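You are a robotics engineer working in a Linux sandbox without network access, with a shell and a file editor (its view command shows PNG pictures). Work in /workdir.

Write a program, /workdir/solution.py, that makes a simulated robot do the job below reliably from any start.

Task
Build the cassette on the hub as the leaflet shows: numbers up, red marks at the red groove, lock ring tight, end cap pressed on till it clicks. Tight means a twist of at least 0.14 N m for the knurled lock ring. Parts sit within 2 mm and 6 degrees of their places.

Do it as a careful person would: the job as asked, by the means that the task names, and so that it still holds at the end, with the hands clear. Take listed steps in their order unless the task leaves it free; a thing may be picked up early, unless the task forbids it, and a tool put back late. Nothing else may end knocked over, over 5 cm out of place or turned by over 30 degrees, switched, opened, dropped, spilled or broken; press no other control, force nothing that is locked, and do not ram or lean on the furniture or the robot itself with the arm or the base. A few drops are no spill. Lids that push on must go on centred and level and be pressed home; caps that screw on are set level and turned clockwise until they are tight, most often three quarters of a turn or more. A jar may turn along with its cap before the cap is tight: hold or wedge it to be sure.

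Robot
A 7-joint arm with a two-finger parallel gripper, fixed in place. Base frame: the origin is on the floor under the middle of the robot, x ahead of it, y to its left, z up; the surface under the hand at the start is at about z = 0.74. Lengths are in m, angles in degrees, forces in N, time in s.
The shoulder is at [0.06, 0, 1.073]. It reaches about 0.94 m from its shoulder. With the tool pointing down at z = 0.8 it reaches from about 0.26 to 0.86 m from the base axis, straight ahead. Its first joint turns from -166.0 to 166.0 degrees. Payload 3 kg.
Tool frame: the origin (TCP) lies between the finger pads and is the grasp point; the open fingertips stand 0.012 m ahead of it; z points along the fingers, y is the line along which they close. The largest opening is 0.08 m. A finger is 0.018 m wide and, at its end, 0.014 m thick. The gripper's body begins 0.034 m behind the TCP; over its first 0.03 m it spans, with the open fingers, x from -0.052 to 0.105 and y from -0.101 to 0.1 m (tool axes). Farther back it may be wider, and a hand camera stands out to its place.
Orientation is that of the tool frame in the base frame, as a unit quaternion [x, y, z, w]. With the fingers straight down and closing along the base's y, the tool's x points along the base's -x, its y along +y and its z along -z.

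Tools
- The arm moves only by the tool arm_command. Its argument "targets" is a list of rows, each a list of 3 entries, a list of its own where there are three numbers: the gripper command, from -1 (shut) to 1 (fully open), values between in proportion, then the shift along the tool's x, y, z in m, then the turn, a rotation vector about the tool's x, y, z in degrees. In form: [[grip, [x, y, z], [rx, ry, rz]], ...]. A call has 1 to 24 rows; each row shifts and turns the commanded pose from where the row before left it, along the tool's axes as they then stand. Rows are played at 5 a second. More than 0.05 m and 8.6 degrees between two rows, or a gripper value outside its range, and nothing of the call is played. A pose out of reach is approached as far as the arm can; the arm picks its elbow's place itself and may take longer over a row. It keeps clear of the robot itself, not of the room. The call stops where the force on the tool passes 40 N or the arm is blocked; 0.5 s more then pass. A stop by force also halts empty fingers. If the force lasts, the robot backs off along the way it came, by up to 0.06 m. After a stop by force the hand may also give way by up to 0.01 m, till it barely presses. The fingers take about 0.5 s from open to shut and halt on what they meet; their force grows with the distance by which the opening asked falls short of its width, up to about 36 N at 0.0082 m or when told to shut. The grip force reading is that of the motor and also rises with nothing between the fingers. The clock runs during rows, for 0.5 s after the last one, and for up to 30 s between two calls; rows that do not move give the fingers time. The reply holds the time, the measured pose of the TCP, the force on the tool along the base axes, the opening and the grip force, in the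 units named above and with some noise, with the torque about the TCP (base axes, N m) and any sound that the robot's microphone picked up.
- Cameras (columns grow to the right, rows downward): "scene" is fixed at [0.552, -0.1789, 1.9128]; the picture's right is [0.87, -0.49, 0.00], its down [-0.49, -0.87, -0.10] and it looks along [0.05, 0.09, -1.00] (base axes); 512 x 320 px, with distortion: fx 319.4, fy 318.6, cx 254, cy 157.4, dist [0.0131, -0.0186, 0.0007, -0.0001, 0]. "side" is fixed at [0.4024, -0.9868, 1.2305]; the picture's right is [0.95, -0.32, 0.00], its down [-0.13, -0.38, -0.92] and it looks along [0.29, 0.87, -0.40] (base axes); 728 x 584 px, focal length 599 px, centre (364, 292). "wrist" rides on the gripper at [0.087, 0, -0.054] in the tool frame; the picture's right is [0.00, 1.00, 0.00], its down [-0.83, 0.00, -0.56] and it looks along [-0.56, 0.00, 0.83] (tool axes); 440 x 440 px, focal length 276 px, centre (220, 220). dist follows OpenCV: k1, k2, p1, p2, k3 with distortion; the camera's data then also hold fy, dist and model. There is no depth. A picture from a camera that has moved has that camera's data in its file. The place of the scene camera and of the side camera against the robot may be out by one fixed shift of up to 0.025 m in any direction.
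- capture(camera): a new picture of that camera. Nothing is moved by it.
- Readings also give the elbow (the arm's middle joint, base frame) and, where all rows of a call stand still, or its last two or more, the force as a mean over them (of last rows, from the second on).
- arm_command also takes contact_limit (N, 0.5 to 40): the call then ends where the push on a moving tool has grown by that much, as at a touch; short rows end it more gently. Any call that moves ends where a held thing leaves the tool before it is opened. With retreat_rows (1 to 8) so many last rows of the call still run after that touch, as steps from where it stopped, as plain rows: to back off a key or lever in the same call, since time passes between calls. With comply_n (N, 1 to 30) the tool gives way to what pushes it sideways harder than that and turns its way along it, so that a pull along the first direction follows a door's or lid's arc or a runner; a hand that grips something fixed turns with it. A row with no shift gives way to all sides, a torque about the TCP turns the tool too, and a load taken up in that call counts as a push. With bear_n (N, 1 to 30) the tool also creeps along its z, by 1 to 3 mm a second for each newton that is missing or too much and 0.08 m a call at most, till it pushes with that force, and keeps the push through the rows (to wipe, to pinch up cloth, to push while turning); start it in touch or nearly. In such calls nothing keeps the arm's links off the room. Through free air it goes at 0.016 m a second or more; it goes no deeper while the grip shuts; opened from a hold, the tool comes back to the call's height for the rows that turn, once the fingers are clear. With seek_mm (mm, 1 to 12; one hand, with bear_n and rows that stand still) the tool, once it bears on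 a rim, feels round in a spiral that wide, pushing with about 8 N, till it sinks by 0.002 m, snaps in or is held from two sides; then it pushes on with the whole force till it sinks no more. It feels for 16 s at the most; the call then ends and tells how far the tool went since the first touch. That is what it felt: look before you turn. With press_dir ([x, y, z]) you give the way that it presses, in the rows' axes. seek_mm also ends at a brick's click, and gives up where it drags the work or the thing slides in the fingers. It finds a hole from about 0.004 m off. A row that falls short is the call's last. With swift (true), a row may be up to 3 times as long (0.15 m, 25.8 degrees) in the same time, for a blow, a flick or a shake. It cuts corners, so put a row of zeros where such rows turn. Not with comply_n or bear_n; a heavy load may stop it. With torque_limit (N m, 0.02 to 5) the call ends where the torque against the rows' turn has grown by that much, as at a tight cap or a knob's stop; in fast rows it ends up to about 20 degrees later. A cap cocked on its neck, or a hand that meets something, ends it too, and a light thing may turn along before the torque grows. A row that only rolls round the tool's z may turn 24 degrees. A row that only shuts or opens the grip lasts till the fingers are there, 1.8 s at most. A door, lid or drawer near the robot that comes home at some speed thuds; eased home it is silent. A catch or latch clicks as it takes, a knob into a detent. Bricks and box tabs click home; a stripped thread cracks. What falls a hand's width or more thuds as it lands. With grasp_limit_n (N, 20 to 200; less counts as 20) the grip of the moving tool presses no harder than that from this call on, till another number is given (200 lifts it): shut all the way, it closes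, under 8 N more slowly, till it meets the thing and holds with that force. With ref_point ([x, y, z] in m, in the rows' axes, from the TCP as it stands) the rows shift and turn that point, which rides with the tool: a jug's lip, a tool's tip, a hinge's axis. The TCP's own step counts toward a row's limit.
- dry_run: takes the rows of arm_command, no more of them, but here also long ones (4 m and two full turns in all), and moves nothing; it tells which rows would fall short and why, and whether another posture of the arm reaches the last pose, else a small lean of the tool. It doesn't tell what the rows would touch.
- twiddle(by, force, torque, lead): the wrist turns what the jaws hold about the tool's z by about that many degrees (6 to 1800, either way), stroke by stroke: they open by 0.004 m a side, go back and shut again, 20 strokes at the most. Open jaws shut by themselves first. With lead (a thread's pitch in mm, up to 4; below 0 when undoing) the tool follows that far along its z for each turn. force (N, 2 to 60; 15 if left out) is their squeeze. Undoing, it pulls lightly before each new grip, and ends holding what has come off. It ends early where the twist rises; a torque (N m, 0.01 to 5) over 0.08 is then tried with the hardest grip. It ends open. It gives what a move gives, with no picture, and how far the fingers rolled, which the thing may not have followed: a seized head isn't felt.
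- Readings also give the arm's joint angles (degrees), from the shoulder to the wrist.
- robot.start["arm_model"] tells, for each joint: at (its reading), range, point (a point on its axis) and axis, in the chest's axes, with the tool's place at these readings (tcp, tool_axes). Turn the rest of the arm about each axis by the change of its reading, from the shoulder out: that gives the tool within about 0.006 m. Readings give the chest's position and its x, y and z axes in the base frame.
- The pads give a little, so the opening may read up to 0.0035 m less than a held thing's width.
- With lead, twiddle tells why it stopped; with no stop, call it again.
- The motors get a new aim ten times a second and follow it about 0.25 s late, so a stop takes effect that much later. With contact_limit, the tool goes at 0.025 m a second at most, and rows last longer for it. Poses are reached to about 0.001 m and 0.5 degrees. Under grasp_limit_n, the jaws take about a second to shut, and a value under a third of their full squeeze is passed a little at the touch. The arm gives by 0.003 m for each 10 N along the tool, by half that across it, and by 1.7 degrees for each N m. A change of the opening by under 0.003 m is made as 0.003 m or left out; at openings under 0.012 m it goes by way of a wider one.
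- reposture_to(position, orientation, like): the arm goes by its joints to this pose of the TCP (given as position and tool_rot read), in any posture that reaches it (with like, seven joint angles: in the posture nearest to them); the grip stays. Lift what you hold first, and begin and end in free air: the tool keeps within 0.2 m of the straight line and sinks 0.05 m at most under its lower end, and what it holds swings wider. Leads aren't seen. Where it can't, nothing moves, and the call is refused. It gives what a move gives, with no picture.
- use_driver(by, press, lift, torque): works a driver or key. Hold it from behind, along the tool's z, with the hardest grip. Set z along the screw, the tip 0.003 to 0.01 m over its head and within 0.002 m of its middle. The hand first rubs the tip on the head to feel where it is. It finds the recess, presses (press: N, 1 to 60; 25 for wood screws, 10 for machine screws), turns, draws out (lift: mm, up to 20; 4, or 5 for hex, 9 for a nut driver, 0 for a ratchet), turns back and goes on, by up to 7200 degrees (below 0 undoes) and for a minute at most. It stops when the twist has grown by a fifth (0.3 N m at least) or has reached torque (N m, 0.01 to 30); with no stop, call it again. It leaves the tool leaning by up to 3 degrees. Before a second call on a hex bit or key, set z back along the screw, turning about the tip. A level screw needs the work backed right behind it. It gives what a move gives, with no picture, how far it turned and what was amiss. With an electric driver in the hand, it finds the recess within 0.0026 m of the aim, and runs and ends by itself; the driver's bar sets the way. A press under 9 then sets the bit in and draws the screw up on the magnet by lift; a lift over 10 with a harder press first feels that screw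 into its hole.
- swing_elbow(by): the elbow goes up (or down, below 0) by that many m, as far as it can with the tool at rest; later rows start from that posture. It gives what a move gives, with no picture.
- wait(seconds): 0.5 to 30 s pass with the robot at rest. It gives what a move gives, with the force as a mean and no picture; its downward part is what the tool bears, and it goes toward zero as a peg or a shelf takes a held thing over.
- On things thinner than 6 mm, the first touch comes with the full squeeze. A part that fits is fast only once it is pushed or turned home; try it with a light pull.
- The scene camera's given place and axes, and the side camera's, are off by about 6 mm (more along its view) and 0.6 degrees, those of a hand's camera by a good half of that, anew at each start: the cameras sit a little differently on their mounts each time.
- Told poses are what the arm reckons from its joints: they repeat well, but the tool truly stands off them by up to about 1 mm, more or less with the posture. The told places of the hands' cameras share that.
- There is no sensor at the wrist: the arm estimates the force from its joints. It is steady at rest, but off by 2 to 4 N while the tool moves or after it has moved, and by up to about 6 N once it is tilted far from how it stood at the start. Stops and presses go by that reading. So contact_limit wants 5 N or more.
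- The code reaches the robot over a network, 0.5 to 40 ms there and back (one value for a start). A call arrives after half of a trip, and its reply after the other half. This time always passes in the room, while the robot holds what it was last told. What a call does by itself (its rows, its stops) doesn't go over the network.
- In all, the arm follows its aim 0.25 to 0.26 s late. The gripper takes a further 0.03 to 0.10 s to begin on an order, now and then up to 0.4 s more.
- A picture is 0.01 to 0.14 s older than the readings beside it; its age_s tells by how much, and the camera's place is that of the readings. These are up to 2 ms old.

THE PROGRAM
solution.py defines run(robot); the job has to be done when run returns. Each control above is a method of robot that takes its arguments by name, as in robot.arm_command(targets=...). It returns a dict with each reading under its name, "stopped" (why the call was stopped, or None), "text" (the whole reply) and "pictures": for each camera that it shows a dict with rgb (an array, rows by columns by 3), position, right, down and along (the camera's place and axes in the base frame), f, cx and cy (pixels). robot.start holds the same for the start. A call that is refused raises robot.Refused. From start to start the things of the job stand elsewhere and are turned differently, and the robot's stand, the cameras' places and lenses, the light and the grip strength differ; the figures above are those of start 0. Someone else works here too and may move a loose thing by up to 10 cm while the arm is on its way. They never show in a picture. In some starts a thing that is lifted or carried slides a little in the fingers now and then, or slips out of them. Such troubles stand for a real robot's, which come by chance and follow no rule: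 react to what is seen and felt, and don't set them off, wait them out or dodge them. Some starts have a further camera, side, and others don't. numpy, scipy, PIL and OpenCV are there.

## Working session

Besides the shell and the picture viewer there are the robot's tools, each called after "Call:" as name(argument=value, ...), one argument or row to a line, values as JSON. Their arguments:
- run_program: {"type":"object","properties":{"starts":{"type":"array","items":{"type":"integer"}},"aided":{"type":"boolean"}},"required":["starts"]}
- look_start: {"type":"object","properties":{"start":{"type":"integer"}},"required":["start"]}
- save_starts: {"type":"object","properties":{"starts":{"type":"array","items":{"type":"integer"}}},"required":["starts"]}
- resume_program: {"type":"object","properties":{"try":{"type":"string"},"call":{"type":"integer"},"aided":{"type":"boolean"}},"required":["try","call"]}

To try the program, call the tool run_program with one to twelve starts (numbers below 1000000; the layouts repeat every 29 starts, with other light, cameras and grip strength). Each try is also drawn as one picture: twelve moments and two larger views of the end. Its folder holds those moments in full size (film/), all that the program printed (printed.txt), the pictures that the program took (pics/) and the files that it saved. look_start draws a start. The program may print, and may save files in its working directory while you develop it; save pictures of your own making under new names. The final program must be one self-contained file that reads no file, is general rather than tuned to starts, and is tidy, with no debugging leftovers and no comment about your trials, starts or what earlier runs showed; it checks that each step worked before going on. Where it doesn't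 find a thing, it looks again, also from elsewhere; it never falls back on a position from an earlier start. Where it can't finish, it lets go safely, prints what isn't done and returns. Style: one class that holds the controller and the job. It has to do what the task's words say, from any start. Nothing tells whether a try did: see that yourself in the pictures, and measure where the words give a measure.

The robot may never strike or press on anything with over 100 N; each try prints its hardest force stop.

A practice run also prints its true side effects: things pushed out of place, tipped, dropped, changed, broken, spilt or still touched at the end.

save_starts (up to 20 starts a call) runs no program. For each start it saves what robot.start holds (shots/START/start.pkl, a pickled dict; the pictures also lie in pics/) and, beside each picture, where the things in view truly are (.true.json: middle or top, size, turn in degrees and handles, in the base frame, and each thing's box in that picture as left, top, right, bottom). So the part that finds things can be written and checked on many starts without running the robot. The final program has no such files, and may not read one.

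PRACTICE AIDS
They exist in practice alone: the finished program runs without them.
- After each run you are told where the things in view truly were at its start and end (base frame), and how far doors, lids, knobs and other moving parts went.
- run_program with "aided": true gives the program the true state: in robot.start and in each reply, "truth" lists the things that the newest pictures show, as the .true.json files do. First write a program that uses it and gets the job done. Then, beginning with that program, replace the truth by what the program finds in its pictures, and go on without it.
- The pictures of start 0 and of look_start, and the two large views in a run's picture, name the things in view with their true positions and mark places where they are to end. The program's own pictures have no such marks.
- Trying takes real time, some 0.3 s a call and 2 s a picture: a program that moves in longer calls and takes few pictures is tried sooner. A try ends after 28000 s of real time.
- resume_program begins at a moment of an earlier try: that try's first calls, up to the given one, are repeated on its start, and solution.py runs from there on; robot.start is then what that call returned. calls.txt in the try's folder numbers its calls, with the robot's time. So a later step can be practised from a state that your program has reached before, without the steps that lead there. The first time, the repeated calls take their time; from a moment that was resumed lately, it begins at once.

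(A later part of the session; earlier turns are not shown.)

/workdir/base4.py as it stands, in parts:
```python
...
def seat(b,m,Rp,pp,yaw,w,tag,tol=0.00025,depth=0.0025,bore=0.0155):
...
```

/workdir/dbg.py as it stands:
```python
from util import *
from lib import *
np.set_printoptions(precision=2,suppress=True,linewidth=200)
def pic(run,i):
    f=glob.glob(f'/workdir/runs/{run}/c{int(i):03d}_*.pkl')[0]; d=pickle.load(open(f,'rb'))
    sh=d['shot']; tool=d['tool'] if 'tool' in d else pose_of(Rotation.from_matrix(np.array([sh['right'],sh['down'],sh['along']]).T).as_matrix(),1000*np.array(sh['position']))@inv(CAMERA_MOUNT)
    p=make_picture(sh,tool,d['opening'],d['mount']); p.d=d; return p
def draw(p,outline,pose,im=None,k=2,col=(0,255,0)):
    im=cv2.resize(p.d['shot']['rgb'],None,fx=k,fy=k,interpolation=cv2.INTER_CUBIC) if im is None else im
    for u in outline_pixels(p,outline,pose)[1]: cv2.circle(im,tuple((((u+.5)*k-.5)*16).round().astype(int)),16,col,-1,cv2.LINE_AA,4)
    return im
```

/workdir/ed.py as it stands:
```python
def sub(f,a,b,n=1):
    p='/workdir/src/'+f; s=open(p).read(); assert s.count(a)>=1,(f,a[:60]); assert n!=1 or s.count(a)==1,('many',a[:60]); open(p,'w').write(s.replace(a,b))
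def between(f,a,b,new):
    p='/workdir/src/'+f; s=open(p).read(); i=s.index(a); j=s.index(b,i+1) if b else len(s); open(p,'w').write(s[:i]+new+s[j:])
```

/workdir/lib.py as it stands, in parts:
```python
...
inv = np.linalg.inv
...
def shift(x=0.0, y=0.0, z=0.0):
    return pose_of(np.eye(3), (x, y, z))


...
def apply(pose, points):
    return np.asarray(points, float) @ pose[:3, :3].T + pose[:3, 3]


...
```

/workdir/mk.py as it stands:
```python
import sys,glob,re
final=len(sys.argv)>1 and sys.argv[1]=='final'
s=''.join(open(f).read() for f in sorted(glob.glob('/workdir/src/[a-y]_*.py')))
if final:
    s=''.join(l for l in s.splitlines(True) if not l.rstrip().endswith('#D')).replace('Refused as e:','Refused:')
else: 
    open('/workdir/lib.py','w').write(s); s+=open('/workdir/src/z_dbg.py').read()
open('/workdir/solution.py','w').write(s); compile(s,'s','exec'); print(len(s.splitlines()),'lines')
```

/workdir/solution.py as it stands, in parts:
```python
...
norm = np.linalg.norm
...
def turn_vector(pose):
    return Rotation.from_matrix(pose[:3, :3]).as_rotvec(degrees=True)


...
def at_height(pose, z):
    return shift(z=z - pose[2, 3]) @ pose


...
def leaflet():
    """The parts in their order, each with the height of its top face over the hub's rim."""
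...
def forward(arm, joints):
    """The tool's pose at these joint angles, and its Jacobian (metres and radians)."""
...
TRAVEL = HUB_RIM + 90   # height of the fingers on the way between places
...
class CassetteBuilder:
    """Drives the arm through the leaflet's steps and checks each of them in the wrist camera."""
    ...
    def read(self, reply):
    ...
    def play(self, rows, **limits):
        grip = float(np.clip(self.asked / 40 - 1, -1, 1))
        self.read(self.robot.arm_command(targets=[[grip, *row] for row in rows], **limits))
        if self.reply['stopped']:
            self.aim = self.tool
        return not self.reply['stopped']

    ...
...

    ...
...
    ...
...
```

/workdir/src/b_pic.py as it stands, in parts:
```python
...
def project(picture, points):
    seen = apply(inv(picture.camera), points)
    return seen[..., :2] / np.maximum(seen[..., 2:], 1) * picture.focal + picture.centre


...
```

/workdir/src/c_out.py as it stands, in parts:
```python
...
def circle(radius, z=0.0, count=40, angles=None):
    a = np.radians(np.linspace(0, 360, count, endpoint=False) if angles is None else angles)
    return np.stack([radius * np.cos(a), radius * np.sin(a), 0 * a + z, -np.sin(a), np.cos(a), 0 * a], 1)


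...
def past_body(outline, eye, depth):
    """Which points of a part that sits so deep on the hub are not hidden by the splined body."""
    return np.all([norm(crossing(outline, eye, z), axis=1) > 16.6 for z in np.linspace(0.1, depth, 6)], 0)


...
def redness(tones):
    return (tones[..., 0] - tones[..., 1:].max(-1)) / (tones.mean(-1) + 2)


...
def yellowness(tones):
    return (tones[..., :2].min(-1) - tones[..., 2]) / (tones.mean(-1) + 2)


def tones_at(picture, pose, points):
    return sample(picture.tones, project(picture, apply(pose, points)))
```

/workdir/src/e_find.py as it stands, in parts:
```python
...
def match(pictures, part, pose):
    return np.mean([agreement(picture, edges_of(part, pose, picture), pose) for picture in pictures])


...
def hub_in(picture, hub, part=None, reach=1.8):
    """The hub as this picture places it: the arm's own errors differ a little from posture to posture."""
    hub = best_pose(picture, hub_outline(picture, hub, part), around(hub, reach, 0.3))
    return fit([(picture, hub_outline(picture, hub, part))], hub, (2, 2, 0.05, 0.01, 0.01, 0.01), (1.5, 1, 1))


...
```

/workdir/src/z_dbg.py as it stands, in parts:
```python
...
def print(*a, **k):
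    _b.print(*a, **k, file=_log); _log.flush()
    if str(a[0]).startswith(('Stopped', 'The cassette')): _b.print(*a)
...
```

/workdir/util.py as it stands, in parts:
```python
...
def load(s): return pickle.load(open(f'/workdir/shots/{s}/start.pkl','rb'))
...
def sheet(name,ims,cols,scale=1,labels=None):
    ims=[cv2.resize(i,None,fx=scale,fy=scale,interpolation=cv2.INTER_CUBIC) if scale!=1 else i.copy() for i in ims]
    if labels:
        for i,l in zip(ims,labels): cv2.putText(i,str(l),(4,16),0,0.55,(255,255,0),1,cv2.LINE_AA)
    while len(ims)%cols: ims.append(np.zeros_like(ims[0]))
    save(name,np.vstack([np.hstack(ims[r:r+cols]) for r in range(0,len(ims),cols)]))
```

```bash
        """Goes up to the travelling height and over to the goal, or to above it; tells whether it got there."""
        load, goal = self.load, at_height(goal, max(goal[2, 3], TRAVEL))
        joints = posture(self.arm, goal)[1]
        if joints is None: print('    no posture')  #D
        if joints is None or self.aim[2, 3] < TRAVEL - 5 and not self.move(at_height(self.aim, TRAVEL), step=25):
            return False
        for most in (60, 30, 20):
            start = np.array(self.reply['joint angles'])
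            hops = 1 + int(abs(joints - start)[1:6].max() / most)
            for between_joints in np.linspace(start, joints, hops + 1)[1:-1]:
                via = forward(self.arm, between_joints)[0]
                if self.load is load:
                    self.hop(at_height(via, max(via[2, 3], TRAVEL + 50)), between_joints)
            if self.load is load and self.hop(goal, joints):
                return self.load is load
        return False

    def strain(self, tool):
        return posture(self.arm, tool)[0]

    def azimuth(self, place):
        return heading(place - self.arm.points[0])

    def from_hub(self, place):
        return norm(place[:2] - self.hub[:2, 3])

    def obstacles(self, pegs):
        """The hub with what is on it, the loose parts and these pegs, as upright cylinders."""
        on_hub = HUB_BULK + [(part.radius, top) for part, top in self.steps[:self.done]]
        return np.array([(*self.hub[:2, 3], radius, self.hub[2, 3] + top) for radius, top in on_hub]
                        + [(*seen.pose[:2, 3], seen.part.radius, seen.pose[2, 3]) for seen in self.sightings]
                        + [(*peg, radius, top) for peg in pegs for radius, top in ((21, ON_PEG - 2), (16, ON_PEG))])

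    # ------------------------------------------------------------ looking

    def shoot(self):
        return self.robot.capture(camera='wrist')['pictures']['wrist'], self.tool, self.opening

    def look(self):
        return make_picture(*self.shoot(), self.mount)

    def view_of(self, place, distance, yaw, pitch):
        """The tool pose that has the place in the middle of the picture."""
        return shift(*place) @ pose_of((hand(yaw, pitch) @ self.mount)[:3, :3]) @ shift(z=-distance) @ inv(self.mount)

    def look_at(self, place, distance, side=None):
        """A picture of a place from above it, or from a little to one side; as near as the arm can get."""
        self.jaws(80)
        aside = np.eye(4) if side is None else shift(*apply(turn(Z, side), (0.32 * distance, 0, 0)))
        outward = self.azimuth(place)
        for farther in (1, 1.4, 2):
            for yaw, pitch in ((outward, 25), (outward, 10), (outward + 180, 30), (outward, -15)):
                tool = aside @ self.view_of(place, distance * farther, yaw, pitch)
                bulk = apply(tool, np.vstack([HAND_BODY, fingers(80)]))
                if ((self.hub is None or clearance(bulk, self.obstacles(self.pegs)) > 8)
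                        and self.strain(tool) < 3 and self.travel(tool) and self.move(tool)):
                    return self.look()
        return self.look()

    def tour(self):
        """Shots of the table from the next round of viewpoints."""
        self.jaws(80)
        shots = []
        for azimuth, out, yaw, pitch in SURVEYS[self.rounds % len(SURVEYS)]:
            place = self.arm.points[0] * [1, 1, 0] + apply(turn(Z, azimuth), (out, 0, ON_PEG))
            if self.travel(self.view_of(place, 420, azimuth + yaw, pitch)):
                shots.append(self.shoot())
        self.rounds += 1
        return shots

    def take_stock(self, pictures):
        """Notes where the parts that are still wanted lie as they were laid out."""
        wanted = {part.name: part for part, _ in self.steps[self.done:]}.values()
        found = [seen for picture in pictures for part in wanted
                 for seen in find(picture, part, middle_of(picture, part.lies_at), 360)]
        self.sightings = sort_out([seen for seen in found if self.from_hub(seen.pose[:3, 3]) > 40])
        self.pegs += [seen.pose[:2, 3] for seen in self.sightings if seen.part.lies_at >= ON_PEG
                      and all(norm(seen.pose[:2, 3] - peg) > 40 for peg in self.pegs)]
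        print('  stock', [(s.part.name[:3], *s.pose[:2, 3].round().astype(int).tolist(), round(float(s.score), 2)) for s in self.sightings])  #D

    def get_bearings(self):
        """Calibrates the camera on the fingers, then finds the hub and the parts."""
        shots = []
        for _ in SURVEYS:
            shots += self.tour()
            narrow = []
            for opening in (45, 12):
                self.jaws(opening)
                narrow.append(self.shoot())
            self.mount, score = calibrate([make_picture(*shot) for shot in shots[-3:] + narrow])
            print('cal', (inv(CAMERA_MOUNT) @ self.mount)[:3, 3].round(2), turn_vector(inv(CAMERA_MOUNT) @ self.mount).round(2), round(score, 2))  #D
            pictures = [make_picture(*shot, self.mount) for shot in shots]
            hubs = sort_out([seen for each in pictures for seen in find(each, HUB, middle_of(each, HUB_RIM), 240)])
            if score > 0.6 and any(self.measure_hub(seen.pose) for seen in hubs[:2]):
                self.table_hue = np.median([hue_of(picture.tones[:300]) for picture in pictures], (0, 1, 2))
                return self.take_stock(pictures)
        raise RuntimeError('the hub was not found')

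    def measure_hub(self, hub):
        """Sets the hub's pose from views all round it and one that faces its groove; tells whether it is the hub."""
        def view(side):
            picture = self.look_at(hub[:3, 3], 140, side)
            return picture, hub_in(picture, hub, reach=6)

        views = [view(side) for side in (70, 180, 290)]
        groove, _ = max((groove_angle(*each) for each in views), key=lambda found: found[1])
        views.append(view(groove))
        hub = level(np.mean([pose[:3, 3] for _, pose in views], 0))
        outlines = [(picture, hub_outline(picture, hub)) for picture, _ in views]
        hub = fit(outlines, hub, (3, 3, 3, 0.01, 0.01, 0.01), (2, 1.5, 1))
        groove, red = groove_angle(views[-1][0], hub_in(views[-1][0], hub))
        print('hub', hub[:3, 3].round(2), 'groove %.1f red %.2f' % (groove % 360, red), [round(float(agreement(*view, hub)), 2) for view in outlines])  #D
        if red > 0.1 and np.mean([agreement(*each, hub) for each in outlines]) > 0.5:
            self.hub = level(hub[:3, 3], groove)
        return self.hub is not None

    def inspect(self, part, places):
        """A close look from two sides: the part as it lies near one of these places over each other, or None."""
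        middle = np.mean(places, 0)
        sides = self.azimuth(middle) + np.array([115, -115])
        if 20 < self.from_hub(middle) < 150:
            sides = heading(middle - self.hub[:3, 3]) + np.array([50, -50])
        pictures = [self.look_at(middle, 160, side) for side in sides]
        pose = max((settle(pictures, part, place) for place in places), key=lambda each: match(pictures, part, each))
        score, coloured = match(pictures, part, pose), any(has_colour(each, part, pose) for each in pictures)
        print('    INSPECT', middle.round(), '->', pose[:3, 3].round(1), 'lean %.0f sc %.2f' % (lean(pose), score), coloured)  #D
        if score < part.least or not coloured or self.is_noted(pictures[0], pose):
            return None
        if lean(pose) < 2:
            pose = level(pose[:3, 3], heading(pose[:3, 0]))
        return Record(part=part, pose=pose, score=score, picture=pictures[0])

    def is_noted(self, picture, pose):
        """Whether what shows at this pose is one of the parts that still wait for their turn."""
        return any(norm(on_plane(picture, project(picture, pose[:3, 3]), seen.pose[2, 3]) - seen.pose[:3, 3]) < 4
                   for seen in self.sightings)

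    def pick_out(self, part, picture, place):
        """Follows up the likeliest signs of a fallen part in a picture from above a place."""
        lying = [level((*place[:2], z + part.thickness)) for z in (TABLE, BOARD, ON_PEG - 2)]
        rough = hunches(picture, part, lying, 340, 30)
        rough += hunches(picture, part, tilted(part, (*place[:2], BOARD + 8)), 60, 4)
        if self.done and self.from_hub(place) < 200:
            on_stack = self.hub @ shift(z=self.steps[self.done - 1][1] + part.thickness + 2)
            rough += hunches(picture, part, [on_stack], 80, 4)
        rough = sort_out([Record(part=part, pose=pose, score=match([picture], part, pose)) for pose in rough
                          if has_colour(picture, part, pose) and not self.is_noted(picture, pose)], 8)
        print('    hunches', [(*s.pose[:3, 3].round().astype(int).tolist(), round(float(s.score), 2)) for s in rough[:5]])  #D
        for hunch in rough[:2]:
            seen = hunch.score > part.least - 0.15 and self.inspect(part, [hunch.pose[:3, 3]])
            if seen:
                return Record(**{**vars(seen), 'picture': picture})
        return None

    def search(self, part, place):
        """Looks for a part that fell or was moved: on the hub if it was near there, and round the place."""
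        if self.from_hub(place) < 45 and place[2] > HUB_RIM - 50:
            heights = np.arange(max(part.thickness, 3), self.steps[self.done][1] - 3, -15)
            seen = self.inspect(part, [self.hub[:3, 3] + Z * z for z in heights] or [place])
            if seen:
                return seen
        for side in (None, 110, 250):
            seen = self.pick_out(part, self.look_at(np.r_[place[:2], BOARD], 350, side), place)
            if seen:
                return seen
        return None

    def noted(self, part):
        """Takes the best sighting of the part off the list."""
        index = next((index for index, seen in enumerate(self.sightings) if seen.part is part), None)
        return None if index is None else self.sightings.pop(index)

    def locate(self, part):
        """The part: where it was last, or where it was noted, or wherever more rounds over the table show it."""
        seen = self.last_at is not None and self.search(part, self.last_at) or self.noted(part)
        for _ in SURVEYS:
            if not seen:
                pictures = [make_picture(*shot, self.mount) for shot in self.tour()]
                self.take_stock(pictures)
                seen = self.noted(part)
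                for picture in pictures:
                    seen = seen or self.pick_out(part, picture, middle_of(picture, BOARD)[:3, 3])
        if not seen:
            raise RuntimeError(f'the {part.name} was not found')
        self.last_at = seen.pose[:3, 3]
        return seen

    # ------------------------------------------------------------ taking things

    def choose_grip(self, seen, misses):
        """The grip that leaves the hand most room and the arm at ease, and is least like those that missed."""
        part, pose = seen.part, seen.pose
        others = [peg for peg in self.pegs if norm(peg - pose[:2, 3]) > 2 or lean(pose) > 3]
        underside = apply(pose, circle(part.radius - 2, -part.thickness)[:, :3])[:, 2].min()
        floor = BOARD if len(others) < len(self.pegs) else underside
        obstacles = self.obstacles(others)
        ground = np.vstack([obstacles, [(*peg, 60, BOARD) for peg in self.pegs] + [(0, 0, np.inf, TABLE)]])
        grips, costs = part.grips + part.second_grips, []
        for index, grip in enumerate(grips):
            tool = pose @ grip
            tips = apply(tool, fingers(part.opening, part.width)) + Z * 1.5
            room, finger_room = clearance(apply(tool, HAND_BODY), ground), clearance(tips, obstacles)
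            cost = 2 * max(0, 1 - room / 25) ** 2 + 2 * max(0, 1 - finger_room / 3) + lean(tool @ turn(X, 180)) / 100
            cost += 1.5 * (index >= len(part.grips)) + sum(2 * (norm(turn_vector(inv(tool) @ miss)) < 25) for miss in misses)
            if underside < TABLE + 4:
                prints = box((-12, 12), (part.width / 2 + 9, part.opening / 2 + 20), (12, 12))
                prints = apply(tool, np.vstack([prints, prints * [1, -1, 1]])) * [1, 1, 0] + Z * (TABLE + 5)
                cost += (2 if part.pinched else 8) * (1 - bare(seen.picture, prints, self.table_hue).mean())
            costs.append(cost if room > 3 and finger_room > 0 and tips[:, 2].min() > floor else np.inf)
        best, least = None, np.inf
        for index in np.argsort(costs):
            cost, tool = costs[index], pose @ grips[index]
            for each in [tool, at_height(tool, TRAVEL)] + [self.hub @ grips[index]] * (2 if part.teeth else 0):
                cost += self.strain(each) / 2 if cost < least - 0.01 else np.inf
            if cost < least:
                best, least = grips[index], cost
        if best is None: print('  NOGRIP', part.name, np.isfinite(costs).sum())  #D
        if best is not None: print('  grip %s cost %.2f #%d/%d room %.0f %.1f yaw %.0f pitch %.0f' % (part.name, least, [g is best for g in grips].index(True), len(part.grips), clearance(apply(pose @ best, HAND_BODY), ground), clearance(apply(pose @ best, fingers(part.opening, part.width)) + Z * 1.5, obstacles), heading(-(seen.pose @ best)[:3, 0]), lean(best @ turn(X, 180))))  #D
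        return best

    def home_in(self, seen, grip):
        """Brings the open fingers down to just over the part; gives its exact pose, or None if it is not there."""
        part, pose = seen.part, seen.pose
        if not (self.travel(pose @ grip) and self.move(shift(z=30) @ pose @ grip, step=30)):
            return None
        picture = self.look()
        found = find(picture, part, pose, 15)
        if not found:
            print('    not at hover')  #D
            return None
        off = heading((inv(pose) @ found[0].pose)[:3, 0])
        if part.teeth and abs(off) > 12:
            print('    mark differs')  #D
            return None
        tilt = 2 if lean(pose) > 1 else 0.01
        pose = found[0].pose @ turn(Z, -off if part.round else -60 * round(off / 60))
        pose = refine([picture], part, pose, (2, 2, 2, tilt, tilt, 2))
        dip = -apply(grip, [LOW_CORNER, LOW_CORNER * [-1, 1, 1]])[:, 2].min()
        self.move(shift(z=dip + 5) @ pose @ grip, step=15)
        picture = self.look()
        first = pose  #D
        pose = refine([picture], part, pose, (2, 2, 1, tilt, tilt, 2))
        print('    hover', pose[:3, 3].round(1), 'd', (pose - seen.pose)[:3, 3].round(1), (pose - first)[:3, 3].round(1), 'lean %.1f sc %.2f %.2f' % (lean(pose), found[0].score, match([picture], part, pose)))  #D
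        return pose if match([picture], part, pose) > part.least else None

    def land(self, goal, slack):
        """Lowers the open fingers to the goal, again and with a corrected aim until they stand within the slack."""
        aim, over = goal, self.aim[2, 3] - goal[2, 3]
        for attempt in range(7):
            self.move(aim, step=2, contact_limit=9)
            off = apply(self.tool, LOW_CORNER) - apply(goal, LOW_CORNER)
            print('    down', apply(turn(Z, -heading(-goal[:3, 0])), off).round(1), 'F', self.reply['ft_force'])  #D
            if norm(off[:2]) < slack * (1 + attempt / 8) and (off[2] < 1.8 or attempt) or attempt == 6:
                return
            aim = shift(*-0.6 * off[:2]) @ aim
            self.move(shift(z=over - 2) @ aim, step=4)

    def take(self, seen, misses):
        """Grips the part and lifts it; tells whether it is in the fingers."""
        part, grip = seen.part, self.choose_grip(seen, misses)
        if grip is None:
            return False
        self.jaws(part.opening)
        pose = self.home_in(seen, grip)
        if pose is None:
            return False
        self.land(pose @ grip, part.slack)
        if part.slide:
            self.move(shift(*apply(turn(Z, heading(-self.aim[:3, 0])), part.slide)) @ self.aim, step=0.5)
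        if part.round:
            pose = pose @ turn(Z, heading(grip[:3, 1]) - 90)
        origin, expected = self.tool, inv(self.tool) @ pose
        self.jaws(part.squeeze)
        print('    op %.1f' % self.opening, self.reply['finger_force'])  #D
        if abs(self.opening - part.width) < 2.5:
            self.load = Record(part=part, pose=expected, origin=origin)
            if (self.rise(8, step=2) and self.rise(25, step=15) and self.in_hand(self.look())
                    and lean(inv(expected) @ self.load.pose) < 18):
                return True
        print('    take failed op %.1f' % self.opening)  #D
        misses.append(origin)
        self.put_back(part)
        return False

    def set_down(self, goal):
        """Lowers what is held to the goal, or until it touches, and lets go."""
        part = self.load.part
        if (norm((goal - self.aim)[:2, 3]) < 5 or self.travel(goal)) and self.move(shift(z=12) @ goal, step=25):
            self.move(goal, step=2, contact_limit=6)
        self.jaws(part.opening)

    def put_back(self, part):
        """Returns a part that is still in the fingers to where it was taken from."""
        if self.load:
            print('    PUTBACK')  #D
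            self.set_down(shift(z=0.5) @ self.load.origin)
        self.jaws(part.opening)
        self.rise(25, step=10)

    def in_hand(self, picture):
        """Finds the held part in a picture, wherever it has slid; tells whether it shows."""
        if not self.load:
            return False
        part, pose, pivot = self.load.part, picture.tool @ self.load.pose, picture.tool @ shift(*LOW_CORNER)
        play, most = ((3, 1, 3, 0.5, 4, 1), 24) if part.round else ((3, 3, 3, 4, 4, 3), 36)
        slides = [pivot @ shift(x, 0, z) @ turn(Y, swing) @ inv(pivot) @ pose
                  for x in range(-6, 7) for z in range(-6, 9, 2) for swing in range(-most, most + 1, 2)]
        poses = [refine([picture], part, pose, play, (5, 4, 3, 2, 1.5)),
                 refine([picture], part, best_pose(picture, edges_of(part, pose, picture), slides), play)]
        scores = [match([picture], part, each) for each in poses]
        p = poses[int(scores[1] > scores[0] + 0.04)]  #D
        print('    held', (inv(pose) @ p)[:3, 3].round(1), turn_vector(inv(pose) @ p).round(1), 'sc', np.round(scores, 2), 'op %.1f' % self.opening)  #D
        self.load.pose = inv(picture.tool) @ poses[int(scores[1] > scores[0] + 0.04)]
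        return max(scores) > 0.3

    # ------------------------------------------------------------ making room

    def free_spot(self, seen):
        """The nearest place on bare table where the hand can take the part from above, past the finished stack."""
        patch = np.vstack([circle(radius, 0, 24)[:, :3] for radius in (5, 22, 38, 54)])
        spots = around(at_height(seen.pose, TABLE), 200, 20)[:, :3, 3]
        for spot in sorted(spots, key=lambda spot: norm(spot - seen.pose[:3, 3])):
            itself = norm((spot + patch - seen.pose[:3, 3])[:, :2], axis=1) < seen.part.radius + 12
            if (self.from_hub(spot) > 160 and 300 < norm(spot[:2] - self.arm.points[0, :2]) < 720
                    and all(norm(spot[:2] - other.pose[:2, 3]) > 75 for other in self.sightings)
                    and (bare(seen.picture, spot + patch, self.table_hue) | itself).all()):
                return spot
        return None

    def look_again(self, part):
        """Has the lock ring or end cap looked for afresh, as they stand loose on the table."""
        seen = self.noted(part)
        self.last_at = None if seen is None else seen.pose[:3, 3]

    def make_room(self, part):
        """Moves the lock ring or end cap away from the hub, where the stack would keep the hand from it."""
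        self.look_again(part)
        misses = []
        for _ in range(6):
            seen = self.locate(part)
            spot = self.free_spot(seen) if self.from_hub(seen.pose[:3, 3]) < 140 else None
            if spot is None:
                self.sightings.append(seen)
                break
            if self.take(seen, misses):
                print('    spot', spot.round())  #D
                upright = level(spot + Z * (part.thickness - 0.5), heading((self.tool @ self.load.pose)[:3, 0]))
                self.set_down(upright @ inv(self.load.pose))
        self.last_at = None

    # ------------------------------------------------------------ the stack

    def best_turn(self):
        """How to turn the held part on the hub: its mark to the groove, or else as suits the arm."""
        part = self.load.part
        turns = [turn(Z, angle) for angle in range(0, 360, 360 if part.teeth else 60 if part is GUARD else 30)]
        return min(turns, key=lambda each: self.strain(self.hub @ each @ inv(self.load.pose)))

    def thread_on(self):
        """Brings the held part down over the splines until they guide it; tells whether it is on them."""
        load, hub, twist, bias = self.load, self.hub, self.best_turn(), np.zeros(2)
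        part = load.part
        side = heading(-(twist @ inv(load.pose))[:3, 0] if part.pinched else (twist @ inv(load.pose))[:3, 1])
        extra = max(part.thickness - 1.8, 0) if part.teeth else 0

        def tool(height, off=0.0, tilt=0.0):
            entry = turn(Z, side) @ shift(off, 0, height) @ turn(Y, tilt) @ turn(Z, -side)
            return shift(*bias) @ hub @ entry @ twist @ inv(load.pose)

        def sight():
            nonlocal hub
            picture = self.look()
            if not self.in_hand(picture):
                return False
            hub = hub_in(picture, hub, picture.tool @ load.pose)
            r = inv(hub) @ picture.tool @ load.pose @ inv(twist)  #D
            print('    sight', r[:3, 3].round(1), turn_vector(r).round(1), 'hub', (hub - self.hub)[:2, 3].round(1), 'q %.2f' % agreement(picture, hub_outline(picture, hub, picture.tool @ load.pose), hub), 'e', (self.tool - self.aim)[:3, 3].round(1), 'F', self.reply['ft_force'])  #D
            return True

        if not (self.travel(tool(0)) and self.move(tool(part.thickness + 24), step=20) and sight()):
            return False
        for attempt in range(6):
            self.move(tool(extra + 6), step=5, contact_limit=12)
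            if not sight():
                return False
            if part is GUARD:
                return self.move(tool(-33), step=5) and sight() and self.move(tool(-39), step=1)
            # The low side of the tilted bore dips outside the rim and is drawn against it; then the part is levelled.
            dip = extra - 0.4 - 0.3 * min(attempt, 2)
            self.move(tool(extra + 5, 1.2, 5.5), tool(dip + 2.2, 1.2, 5.5), tool(dip + 2, -0.9, 5.5),
                      tool(dip - 0.5, -0.7), tool(1.0 if extra else -2.2, -0.2), step=1, step_angle=1.5)
            if not sight():
                return False
            off = (self.tool @ load.pose - hub)[:3, 3]
            if off[2] + 0.29 * lean(self.tool @ load.pose) < extra + 0.8:
                return True
            print('    BLOCKED', apply(turn(Z, -side) @ inv(level((0, 0, 0), heading(hub[:3, 0]))), off).round(1))  #D
            bias = np.clip(bias - 0.6 * off[:2], -1, 1)
        return False

    def is_seated(self, part, top):
        """Whether the part shows on its seat: from where the hand is, or else from another side."""
        if self.from_hub(self.last_at) > 45:
            return False
        return (shows_seated(self.look(), part, self.hub, top)
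                or shows_seated(self.look_at(self.hub[:3, 3], 140, self.azimuth(self.hub[:3, 3]) + 140),
                                part, self.hub, top))

    def is_jammed(self, seen):
        """Whether a sprocket has gone on the splines askew."""
        off = inv(self.hub) @ seen.pose
        return seen.part.teeth and norm(off[:2, 3]) < 2 and off[2, 3] < -0.5 and abs(heading(off[:3, 0])) < 4

    def push_level(self, seen):
        """Presses lightly on the high side of a sprocket on the splines, so that it slides down."""
        part, high = seen.part, heading(-seen.pose[:3, 2])
        grip = leaning_grips([high - heading(seen.pose[:3, 0])], part.radius - 8, 0)[0]
        self.jaws(0)
        print('    PUSH', seen.pose[:3, 3].round(1), lean(seen.pose))  #D
        if self.travel(seen.pose @ grip) and self.move(shift(z=8) @ seen.pose @ grip, step=20):
            self.move(level(seen.pose[:3, 3] - Z, heading(seen.pose[:3, 0])) @ grip, step=1.5, contact_limit=10)
        self.move(at_height(self.aim, self.hub[2, 3] + 30), step=10)

    def stack(self, part, top):
        """Puts the guard, the shim, a spacer or a sprocket on the hub."""
        misses = []
        for _ in range(8):
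            seen = self.locate(part)
            if self.is_jammed(seen):
                self.push_level(seen)
            elif not self.take(seen, misses):
                continue
            elif self.thread_on():
                self.jaws(part.opening)
                self.move(at_height(self.aim, self.hub[2, 3] + 30), step=10)
            else:
                print('    NOTON op %.1f' % self.opening)  #D
                self.put_back(part)
            if self.is_seated(part, top):
                return
        raise RuntimeError(f'the {part.name} did not go on')

    # ------------------------------------------------------------ lock ring and end cap

    def over_axle(self):
        """Holds the lock ring or end cap upright over the axle; gives the pose that it has there at the rim's height."""
        load, axis = self.load, level(self.hub[:3, 3], self.azimuth(self.hub[:3, 3]) + 45)
        hover = shift(z=load.part.thickness + 38)
        if norm((axis @ inv(load.pose) - self.aim)[:2, 3]) > 10 and not self.travel(axis @ inv(load.pose)):
            return None
        picture = self.move(hover @ axis @ inv(load.pose), step=20) and self.look()
        if not (picture and self.in_hand(picture)):
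            return None
        if load.part is LOCK_RING:
            axis = hub_in(picture, axis)
        else:
            top = shift(z=self.steps[self.done - 1][1])
            ring = best_pose(picture, LOCK_RING.outline, around(axis @ top, 1.8, 0.3))
            axis = fit([(picture, LOCK_RING.outline)], ring, (2, 2, 0.05, 0.01, 0.01, 0.01), (1.5, 1)) @ inv(top)
        print('    axis', (axis - self.hub)[:2, 3].round(1))  #D
        return axis if self.move(hover @ axis @ inv(load.pose), step=3, step_angle=3) else None

    def tighten(self, axis, top):
        """Turns the lock ring clockwise until the twist has twice risen to well over what is asked."""
        tight = 0
        for turns in range(14):
            self.move(shift(z=max(top + 0.5, LOCK_RING.thickness - 1 - turns)) @ axis @ LOCK_RING.grips[0], step=2)
            self.read(self.robot.twiddle(by=360, lead=1.0, torque=0.25, force=20))
            self.aim, self.asked = self.tool, self.opening
            print('    tw', (self.tool - axis @ LOCK_RING.grips[0])[:3, 3].round(1), self.reply.get('fingers rolled'))  #D
            tight = tight + 1 if 'torque asked' in (self.reply['stopped'] or '') else 0
            if tight == 2:
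                break
        self.jaws(60)
        self.rise(35, step=15)
        return tight == 2

    def screw_on(self, part, top):
        """Sets the lock ring level on its thread and turns it until it is tight."""
        self.look_again(part)
        misses = []
        for _ in range(6):
            if not self.take(self.locate(part), misses):
                continue
            axis = self.over_axle()
            if axis is None or not self.move(shift(z=part.thickness + 4) @ axis @ inv(self.load.pose), step=5):
                self.put_back(part)
                continue
            self.move(shift(z=part.thickness) @ axis @ inv(self.load.pose), step=1)
            print('    ring at', (self.last_at - axis[:3, 3]).round(1), self.reply['ft_force'])  #D
            self.jaws(part.opening)
            if self.tighten(axis, top) and self.is_seated(part, top):
                return
        raise RuntimeError('the lock ring is not tight')

    def push_home(self, axis, top):
        """Presses the held end cap down the axle; tells whether it clicked."""
        load, clicks = self.load, self.clicks
        self.move(shift(z=top + 15) @ axis @ inv(load.pose), step=5)
        for height in np.arange(top + 13, top - 10, -1.5):
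            clicked = self.clicks > clicks
            if not (self.load and self.move(shift(z=height) @ axis @ inv(load.pose), step=1)):
                break
            if clicked or self.reply['ft_force'][2] > 32:
                break
        print('    cap', (self.tool @ load.pose - axis)[:3, 3].round(1), round(height, 1), self.reply['ft_force'], self.clicks > clicks)  #D
        self.move(self.tool)
        return self.clicks > clicks

    def press_on(self, part, top):
        """Presses the end cap on the axle until it clicks."""
        self.look_again(part)
        misses = []
        for _ in range(6):
            if not (self.load or self.take(self.locate(part), misses)):
                continue
            axis = self.over_axle()
            if axis is None:
                self.put_back(part)
            elif self.push_home(axis, top):
                self.jaws(part.opening + 10)
                self.rise(30, step=15)
                if self.is_seated(part, top):
                    return
        raise RuntimeError('the end cap did not click on')

    # ------------------------------------------------------------ the whole job

    def build(self):
        try:
            self.get_bearings()
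            for part in (LOCK_RING, END_CAP):
                self.make_room(part)
            for part, top in self.steps:
                print('*', part.name, self.reply['clock'])  #D
                action = self.screw_on if part is LOCK_RING else self.press_on if part is END_CAP else self.stack
                action(part, top)
                self.done, self.last_at = self.done + 1, None
        except (RuntimeError, self.robot.Refused) as trouble:
            print(f'Stopped: {trouble}. Not done:', ', '.join(part.name for part, _ in self.steps[self.done:]))
            if self.load:
                self.put_back(self.load.part)
        else:
            print('The cassette is built: lock ring tight, end cap clicked on.')
        self.move(at_height(self.aim, max(self.aim[2, 3], TRAVEL + 40)))


def run(robot):
    CassetteBuilder(robot).build()
E
python3 - <<'E'
import sys; sys.path.insert(0,'/workdir')
from ed import *
sub('b_pic.py','def sample(','''def middle_of(picture, z):
    """The level plane at height z, from the point in the middle of the picture."""
    return level(on_plane(picture, picture.centre, z))


def sample(''')
between('e_find.py','def sort_out(','def groove_angle','''def sort_out(sightings, apart=22):
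    """Gives each place to the part that matches it best, the best first."""
    kept = []
    for seen in sorted(sightings, key=lambda seen: -seen.score - 0.3 * (not seen.part.round)):
        if all(norm(seen.pose[:2, 3] - other.pose[:2, 3]) > apart for other in kept):
            kept.append(seen)
    return kept


def hub_in(picture, hub, part=None, reach=1.8):
    """The hub as this picture places it: the arm's own errors differ a little from posture to posture."""
    hub = best_pose(picture, hub_outline(picture, hub, part), around(hub, reach, 0.3))
    return fit([(picture, hub_outline(picture, hub, part))], hub, (2, 2, 0.05, 0.01, 0.01, 0.01), (1.5, 1, 1))


def shows_seated(picture, part, hub, top):
    """Whether the part shows level and centred on the hub, at the height of its seat."""
    seat = (hub_in(picture, hub) if top < 0 else hub) @ shift(z=top)
    eye, outline = apply(inv(seat), picture.camera[:3, 3]), edges_of(part, seat, picture)
    shown = past_body(circle(part.band), eye, -top) if top < 0 else slice(None)
    if top < 0 and part.round:
        outline = outline[past_body(outline, eye, -top) & (norm(outline[:, :2], axis=1) > part.band)]
    tries = [around(seat @ turn(Z, angle), 1.2, 0.3) for angle in (range(0, 60, 2) if part is GUARD else [0])]
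    pose = fit([(picture, outline)], best_pose(picture, outline, tries), (1.5, 1.5, 1 if part.round else 4, 0.5, 0.5, 2))
    off, score = (inv(seat) @ pose)[:3, 3], agreement(picture, outline, pose)
    print('    seat', off.round(1), turn_vector(inv(seat) @ pose).round(1), 'sc %.2f' % score, has_colour(picture, part, pose, shown))  #D
    return score > (0.55 if part.round else 0.4) and abs(off).max() < 1.9 and has_colour(picture, part, pose, shown)


''')
E
cd /workdir; python3 mk.py; cat > t2.py <<'E'
from dbg import *
import re,io,contextlib,collections
steps=leaflet(); R=collections.defaultdict(list)
for run in ('033_start11','033_start12','033_start16','033_start17','033_start18'):
    F=sorted(glob.glob(f'runs/{run}/c*.pkl'))
    for f in F:
        n,k,fn=re.match(r'c(\d+)_(\d+)_(.*).pkl',f.split('/')[-1]).groups(); n=int(n);k=int(k)
        if fn!='is_seated': continue
        p=pic(run,n); p1=pic(run,n-1)
        for tag,pp,kk in (('pos',p,k),('next',p,k+1),('held',p1,k)):
            if kk>=20: continue
            part,top=steps[kk]; s=io.StringIO()
            with contextlib.redirect_stdout(s): ok=shows_seated(pp,part,p.d['hub'],top)
            sc=float(re.search(r'sc (\S+)',s.getvalue())[1]); col='True' in s.getvalue()
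            R[tag,'spr' if part.teeth else part.name].append(sc*(1 if col else -1))
            if ok!=(tag=='pos'): print(run,n,tag,kk,part.name,s.getvalue().strip())
for k in sorted(R): v=np.array(R[k]); print(k,len(v),'col %d'%(v>0).sum(),abs(v).min(),abs(v).max())
E
python3 t2.py
```

```text
1295 lines
033_start11 28 held 1 gold shim seat [-0.9 -0.2 -0.3] [-0. -0.  0.] sc 0.68 True
033_start11 115 held 13 spacer seat [-1.4  1.1 -0.2] [ 0.  -0.1  0. ] sc 0.62 True
033_start12 21 next 1 gold shim seat [-1.5 -0.1 -0.2] [ 0.  0. -0.] sc 0.82 True
033_start16 21 next 1 gold shim seat [-1.5  0.3 -0.2] [ 0.  0. -0.] sc 0.88 True
033_start16 98 held 11 spacer seat [ 0.1 -0.1 -0.3] [-0. -0.  0.] sc 0.55 True
033_start16 112 held 13 spacer seat [ 0.3  0.1 -0.2] [ 0. -0. -0.] sc 0.72 True
033_start17 25 next 1 gold shim seat [-1.7  0.7 -0.1] [-0.  0. -0.] sc 0.85 True
033_start17 102 held 11 spacer seat [ 0.3 -0.2  0.1] [-0. -0.  0.] sc 0.58 True
033_start17 116 held 13 spacer seat [-0.1  0.2 -0.6] [ 0. -0.  0.] sc 0.65 True
033_start18 103 pos 11 spacer seat [ 0.5 -0.2  0.9] [-0.  0. -0.] sc 0.50 True
033_start18 117 held 13 spacer seat [ 0.4 -0.1  0.2] [-0. -0.  0.] sc 0.60 True
('held', 'end cap') 5 col 0 0.15 0.21
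('held', 'gold shim') 5 col 1 0.62 0.68
('held', 'lock ring') 5 col 0 0.25 0.31
('held', 'spacer') 35 col 21 0.27 0.72
('held', 'spoke guard') 5 col 5 0.86 0.9
('held', 'spr') 45 col 45 0.03 0.74
('next', 'end cap') 5 col 0 0.08 0.17
('next', 'gold shim') 5 col 3 0.82 0.89
('next', 'lock ring') 5 col 0 0.31 0.35
('next', 'spacer') 35 col 0 0.23 0.6
('next', 'spr') 45 col 43 0.01 0.36
('pos', 'end cap') 5 col 5 0.57 0.74
('pos', 'gold shim') 5 col 5 0.95 0.97
('pos', 'lock ring') 5 col 5 0.73 0.78
('pos', 'spacer') 35 col 35 0.5 0.97
('pos', 'spoke guard') 5 col 5 0.92 0.95
('pos', 'spr') 45 col 45 0.49 0.71
```

```bash
cd /workdir && cat > t3.py <<'E'
from dbg import *
import re
ims=[]
for run in ('033_start11','033_start12','033_start16','033_start17','033_start18'):
    for f in sorted(glob.glob(f'runs/{run}/c*_0[01]_is_seated.pkl')):
        p=pic(run,int(f.split('/')[-1][1:4])); seat=hub_in(p,p.d['hub'])@shift(z=-35.8); eye=apply(inv(seat),p.camera[:3,3])
        sh=past_body(circle(19.5),eye,35.8)
        b=np.median(tones_at(p,seat,circle(19.5)[sh,:3]),0); print(f[-22:],sh.sum(),b,yellowness(b),redness(b))
        u=project(p,seat[:3,3]).astype(int)
        if len(ims)<6: ims.append(cv2.resize(p.d['shot']['rgb'][u[1]-60:u[1]+60,u[0]-60:u[0]+60],None,fx=2.2,fy=2.2,interpolation=cv2.INTER_CUBIC))
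sheet('v',ims,6)
E
python3 t3.py
```

```text
/c021_00_is_seated.pkl 5 [7.93 7.07 6.04] 0.11456178 0.09543604
/c028_01_is_seated.pkl 22 [10.6   8.66  4.65] 0.40190026 0.19497773
/c021_00_is_seated.pkl 12 [6.72 6.15 5.11] 0.12926535 0.07195874
/c028_01_is_seated.pkl 23 [10.58  8.69  4.3 ] 0.44568706 0.19159184
/c021_00_is_seated.pkl 11 [7.54 6.85 5.89] 0.11007158 0.078978874
/c028_01_is_seated.pkl 22 [12.14 10.09  5.11] 0.44778353 0.18496893
/c025_00_is_seated.pkl 12 [9.06 8.44 7.5 ] 0.09056563 0.060476586
/c032_01_is_seated.pkl 22 [11.65  9.56  4.92] 0.43309098 0.19520934
/c021_00_is_seated.pkl 14 [6.78 6.38 5.78] 0.07201464 0.048127025
/c028_01_is_seated.pkl 23 [11.81  9.77  5.13] 0.42555255 0.18688674
```

View /workdir/tmp/v.png

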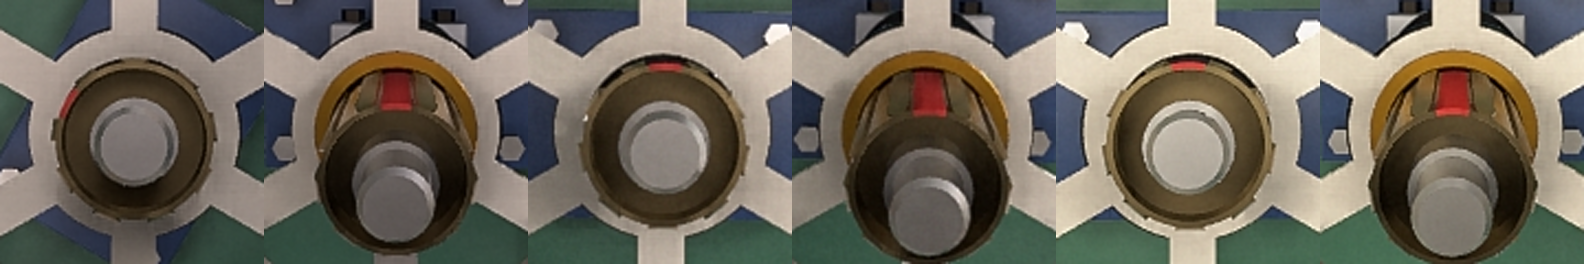

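```bash
cd /workdir && python3 - <<'E'
from ed import *
sub('e_find.py','''    shown = past_body(circle(part.band), eye, -top) if top < 0 else slice(None)
    if top < 0 and part.round:
        outline =''','''    shown = slice(None)
    if top < 0 and part.round:
        shown = past_body(circle(part.band), eye, -top)
        if shown.sum() < 16:
            return False
        outline =''')
sub('e_find.py',"score > (0.55 if part.round else 0.4) and","score > 0.42 and")
E
cat > src/inject.txt <<'E'


# practice only: let parts fall at random moments of their carry
_rng = np.random.default_rng(SEED)
_plan = {}
def _due(self):
    if not self.load: return False
    key = (self.done, self.load.part.name)
    if key not in _plan:
        _plan[key] = int(_rng.choice(WHEN)) if _rng.random() < RATE(self.load.part) else -1
    _plan[key] -= 1
    return _plan[key] == -1 and not _plan.__setitem__(key, -5)
def _drop(self):
    part = self.load.part
    c = (self.tool @ self.load.pose)[:3, 3]
    v = _rng.normal(size=2) * (0.5 if c[2] < 935 and self.from_hub(c) < 30 else 2.5 if c[2] < 800 else 6)
    way = (self.aim[:3, :3].T @ np.r_[v, 0]).round(1)
    print('    INJECT', part.name, c.round(), v.round(1))
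    g = min(1.0, (part.width + 4) / 40 - 1)
    self.robot.arm_command(targets=[[float(np.clip(self.asked / 40 - 1, -1, 1)), (way / 1000).tolist(), [0, 0, 0]]] + [[g, (way / 1000).tolist(), [0, 0, 0]]] * 2 + [[g, [0, 0, 0], [0, 0, 0]]] * 2)
    self.aim = self.aim @ shift(*3 * way)
    self.play([[[0, 0, 0], [0, 0, 0]]] * 3)
_move, _hop = CassetteBuilder.move, CassetteBuilder.hop
def _mv(self, *goals, **k):
    if len(goals) == 1 and _due(self):
        _move(self, between(self.aim, goals[0], norm((goals[0] - self.aim)[:3, 3]) / 9.99 + 1e-3, 90)[:int(_rng.integers(1, 10))][-1], **k)
        if self.load: _drop(self)
        return self.load is not None
    return _move(self, *goals, **k)
def _hp(self, goal, joints):
    if _due(self):
        j = np.array(self.reply['joint angles']); j = j + (joints - j) * _rng.uniform(0.1, 0.95)
        via = forward(self.arm, j)[0]
        _hop(self, at_height(via, max(via[2, 3], TRAVEL)), j)
        if self.load: _drop(self)
        return False
    return _hop(self, goal, joints)
CassetteBuilder.move, CassetteBuilder.hop = _mv, _hp
_run = run
def run(robot):
    global _rng
    _rng = np.random.default_rng([SEED, int(robot.start['pictures']['wrist']['rgb'].sum())])
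    _run(robot)
E
cat > inj.sh <<'E'
#!/bin/sh
# usage: inj.sh seed 'rate lambda' 'when list'
cd /workdir && python3 mk.py && printf '\nSEED = %s\nRATE = lambda part: %s\nWHEN = %s\n' "$1" "$2" "$3" >> solution.py && cat src/inject.txt >> solution.py && python3 -c "compile(open('solution.py').read(),'s','exec')"
E
chmod +x inj.sh; ./inj.sh 1 0.5 '[1,2,3,3,3,4,5,5]'
cat > t3.py <<'E'
from dbg import *
import re,io,contextlib,collections
steps=leaflet(); R=collections.defaultdict(list)
class Rb: start=load(11)
b=CassetteBuilder(Rb)
for run in ('033_start11','033_start16','033_start17'):
    for f in sorted(glob.glob(f'runs/{run}/c*.pkl')):
        n,k,fn=re.match(r'c(\d+)_(\d+)_(.*).pkl',f.split('/')[-1]).groups(); n=int(n);k=int(k); part=steps[k][0]
        if not part.round or fn not in('take','sight','bring_over') or k==0: continue
        if fn=='take': b.load=Record(part=part,pose=inv(part.grips[0]))
        s=io.StringIO()
        with contextlib.redirect_stdout(s): b.in_hand(pic(run,n))
        d=part.grips[0]@b.load.pose
        R[run[9:],k,part.name[:5]].append('%.1f,%.1f,%.1f/%.0f(%s)'%(*d[:3,3],turn_vector(d)[1],max(re.search(r'sc \[(.*?)\]',s.getvalue())[1].split())))
for k in R: print(*k,' '.join(R[k]))
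E
python3 t3.py
```

```text
1298 lines
11 1 gold  -1.0,-0.3,1.4/1(0.88) -1.0,-0.4,1.1/0(0.88) -0.9,-0.4,0.6/-1(0.86) -1.1,-0.3,0.9/-0(0.81)
11 3 space -2.4,-0.7,-0.4/2(0.94) -2.3,-0.8,-1.0/1(0.85) -2.3,-0.8,-1.0/1(0.85) -2.2,-0.8,-1.3/4(0.83)
11 5 space -0.0,-0.0,-0.8/1(0.93) 0.0,-0.0,-1.4/-1(0.82) 0.1,-0.0,-1.5/-1(0.86) 0.0,-0.1,-1.3/-0(0.81)
11 7 space -0.1,-0.0,-0.5/1(0.94) -0.1,-0.0,-1.1/-1(0.85) -0.1,-0.1,-1.0/-1(0.86) -0.0,-0.1,-1.2/-1(0.83)
11 9 space -3.0,-0.7,0.2/0(0.93) -3.1,-0.8,-0.0/-1(0.84) -2.8,-0.7,-0.4/-1(0.83) -3.2,-0.6,0.2/-1(0.78)
11 11 space -0.1,-0.3,0.3/1(0.93) -0.2,-0.4,0.1/-0(0.83) -0.1,-0.3,0.3/1(0.8) -0.2,-0.4,0.0/-1(0.81)
11 13 space -2.6,0.5,-0.5/1(0.95) -2.5,0.4,-1.2/-1(0.82) -2.6,0.5,-1.0/-1(0.76) -2.5,0.4,-0.7/2(0.81)
11 15 space -2.4,0.4,0.0/1(0.94) -2.4,0.5,-0.4/-0(0.82) -2.4,0.4,-0.6/-1(0.78) -2.6,0.6,0.4/2(0.84)
11 18 lock  0.3,-0.0,-0.6/-1(0.88) 0.4,-0.1,-0.7/-1(0.86)
11 19 end c 0.4,-0.1,-1.0/-0(0.91) 0.5,-0.0,-1.1/-0(0.91)
16 1 gold  -1.5,-0.4,2.3/1(0.85) -1.1,-0.6,1.1/0(0.9) -1.1,-0.6,0.6/-1(0.87) -1.3,-0.5,1.2/-0(0.79)
16 3 space 0.7,0.4,-0.8/0(0.95) 0.8,0.5,-1.2/-1(0.88) 0.8,0.5,-1.3/-1(0.87) 0.7,0.5,-1.0/-0(0.78)
16 5 space 0.3,0.4,-1.2/0(0.95) 0.3,0.4,-1.7/-1(0.85) 0.3,0.4,-1.8/-1(0.83) 0.3,0.5,-1.5/-1(0.77)
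16 7 space 0.3,0.4,-0.7/0(0.94) 0.3,0.4,-1.1/-1(0.88) 0.2,0.5,-1.1/-1(0.85) 0.1,0.5,-0.7/-0(0.85)
16 9 space 0.5,-0.6,-0.6/0(0.97) 0.4,-0.6,-0.9/-1(0.86) 0.5,-0.6,-1.2/-2(0.87) 0.3,-0.6,-0.7/-1(0.85)
16 11 space 0.5,0.5,-0.6/0(0.96) 0.5,0.5,-1.0/-1(0.79) 0.4,0.5,-0.9/-1(0.82) 0.4,0.5,-0.7/-1(0.8)
16 13 space -1.3,-0.6,-0.5/0(0.95) -1.2,-0.6,-1.2/-1(0.8) -1.4,-0.6,-0.9/-1(0.78) -1.5,-0.6,-0.4/-0(0.85)
16 15 space 0.0,0.4,-1.0/0(0.95) 3.8,0.5,-1.4/-3(0.88) 3.6,0.6,-1.4/-3(0.76) 3.4,0.6,-0.8/-2(0.79)
16 18 lock  0.5,-0.1,-0.4/-0(0.88) 0.3,0.0,-0.3/-0(0.87)
16 19 end c 1.3,-0.1,-0.8/4(0.9) 1.6,-0.1,-1.0/4(0.91)
17 1 gold  -0.8,0.2,1.1/0(0.87) -0.6,0.2,0.8/0(0.89) -0.5,0.2,-0.0/-2(0.88) -0.5,0.2,0.1/-1(0.83)
17 3 space 0.5,0.4,0.0/0(0.95) 0.5,0.4,-0.3/-1(0.83) 0.6,0.4,-0.3/-0(0.83) 0.4,0.4,-0.2/-1(0.8)
17 5 space -2.7,0.4,0.0/0(0.94) -2.8,0.4,-0.1/-0(0.8) -2.8,0.4,-0.3/-1(0.87) -2.9,0.4,-0.1/-1(0.84)
17 7 space -1.6,0.5,0.3/1(0.94) -1.5,0.5,-0.2/-0(0.83) -1.4,0.4,-0.1/1(0.83) -1.5,0.5,-0.3/-1(0.84)
17 9 space -0.4,0.4,-0.0/0(0.94) -0.2,0.4,-0.3/0(0.82) -0.5,0.4,-0.2/-1(0.85) -0.6,0.4,0.1/-0(0.79)
17 11 space -2.0,0.5,0.0/1(0.93) -1.9,0.5,-0.5/-1(0.8) -1.9,0.5,-0.1/0(0.81) -2.0,0.5,-0.2/-0(0.85)
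17 13 space -2.4,0.5,0.6/1(0.94) -2.4,0.5,0.4/-0(0.82) -2.4,0.5,0.8/1(0.78) -2.5,0.5,0.7/0(0.82)
17 15 space 0.1,-0.5,-0.7/0(0.93) 0.4,-0.5,-1.3/-0(0.81) 0.1,-0.5,-1.0/-1(0.76) 0.0,-0.4,-0.9/-0(0.83)
17 18 lock  0.5,-0.1,-0.7/-1(0.91) 0.4,-0.1,-0.6/-0(0.87)
17 19 end c 0.6,-0.1,-0.8/-1(0.88) 1.4,-0.0,-1.4/-0(0.91)
```

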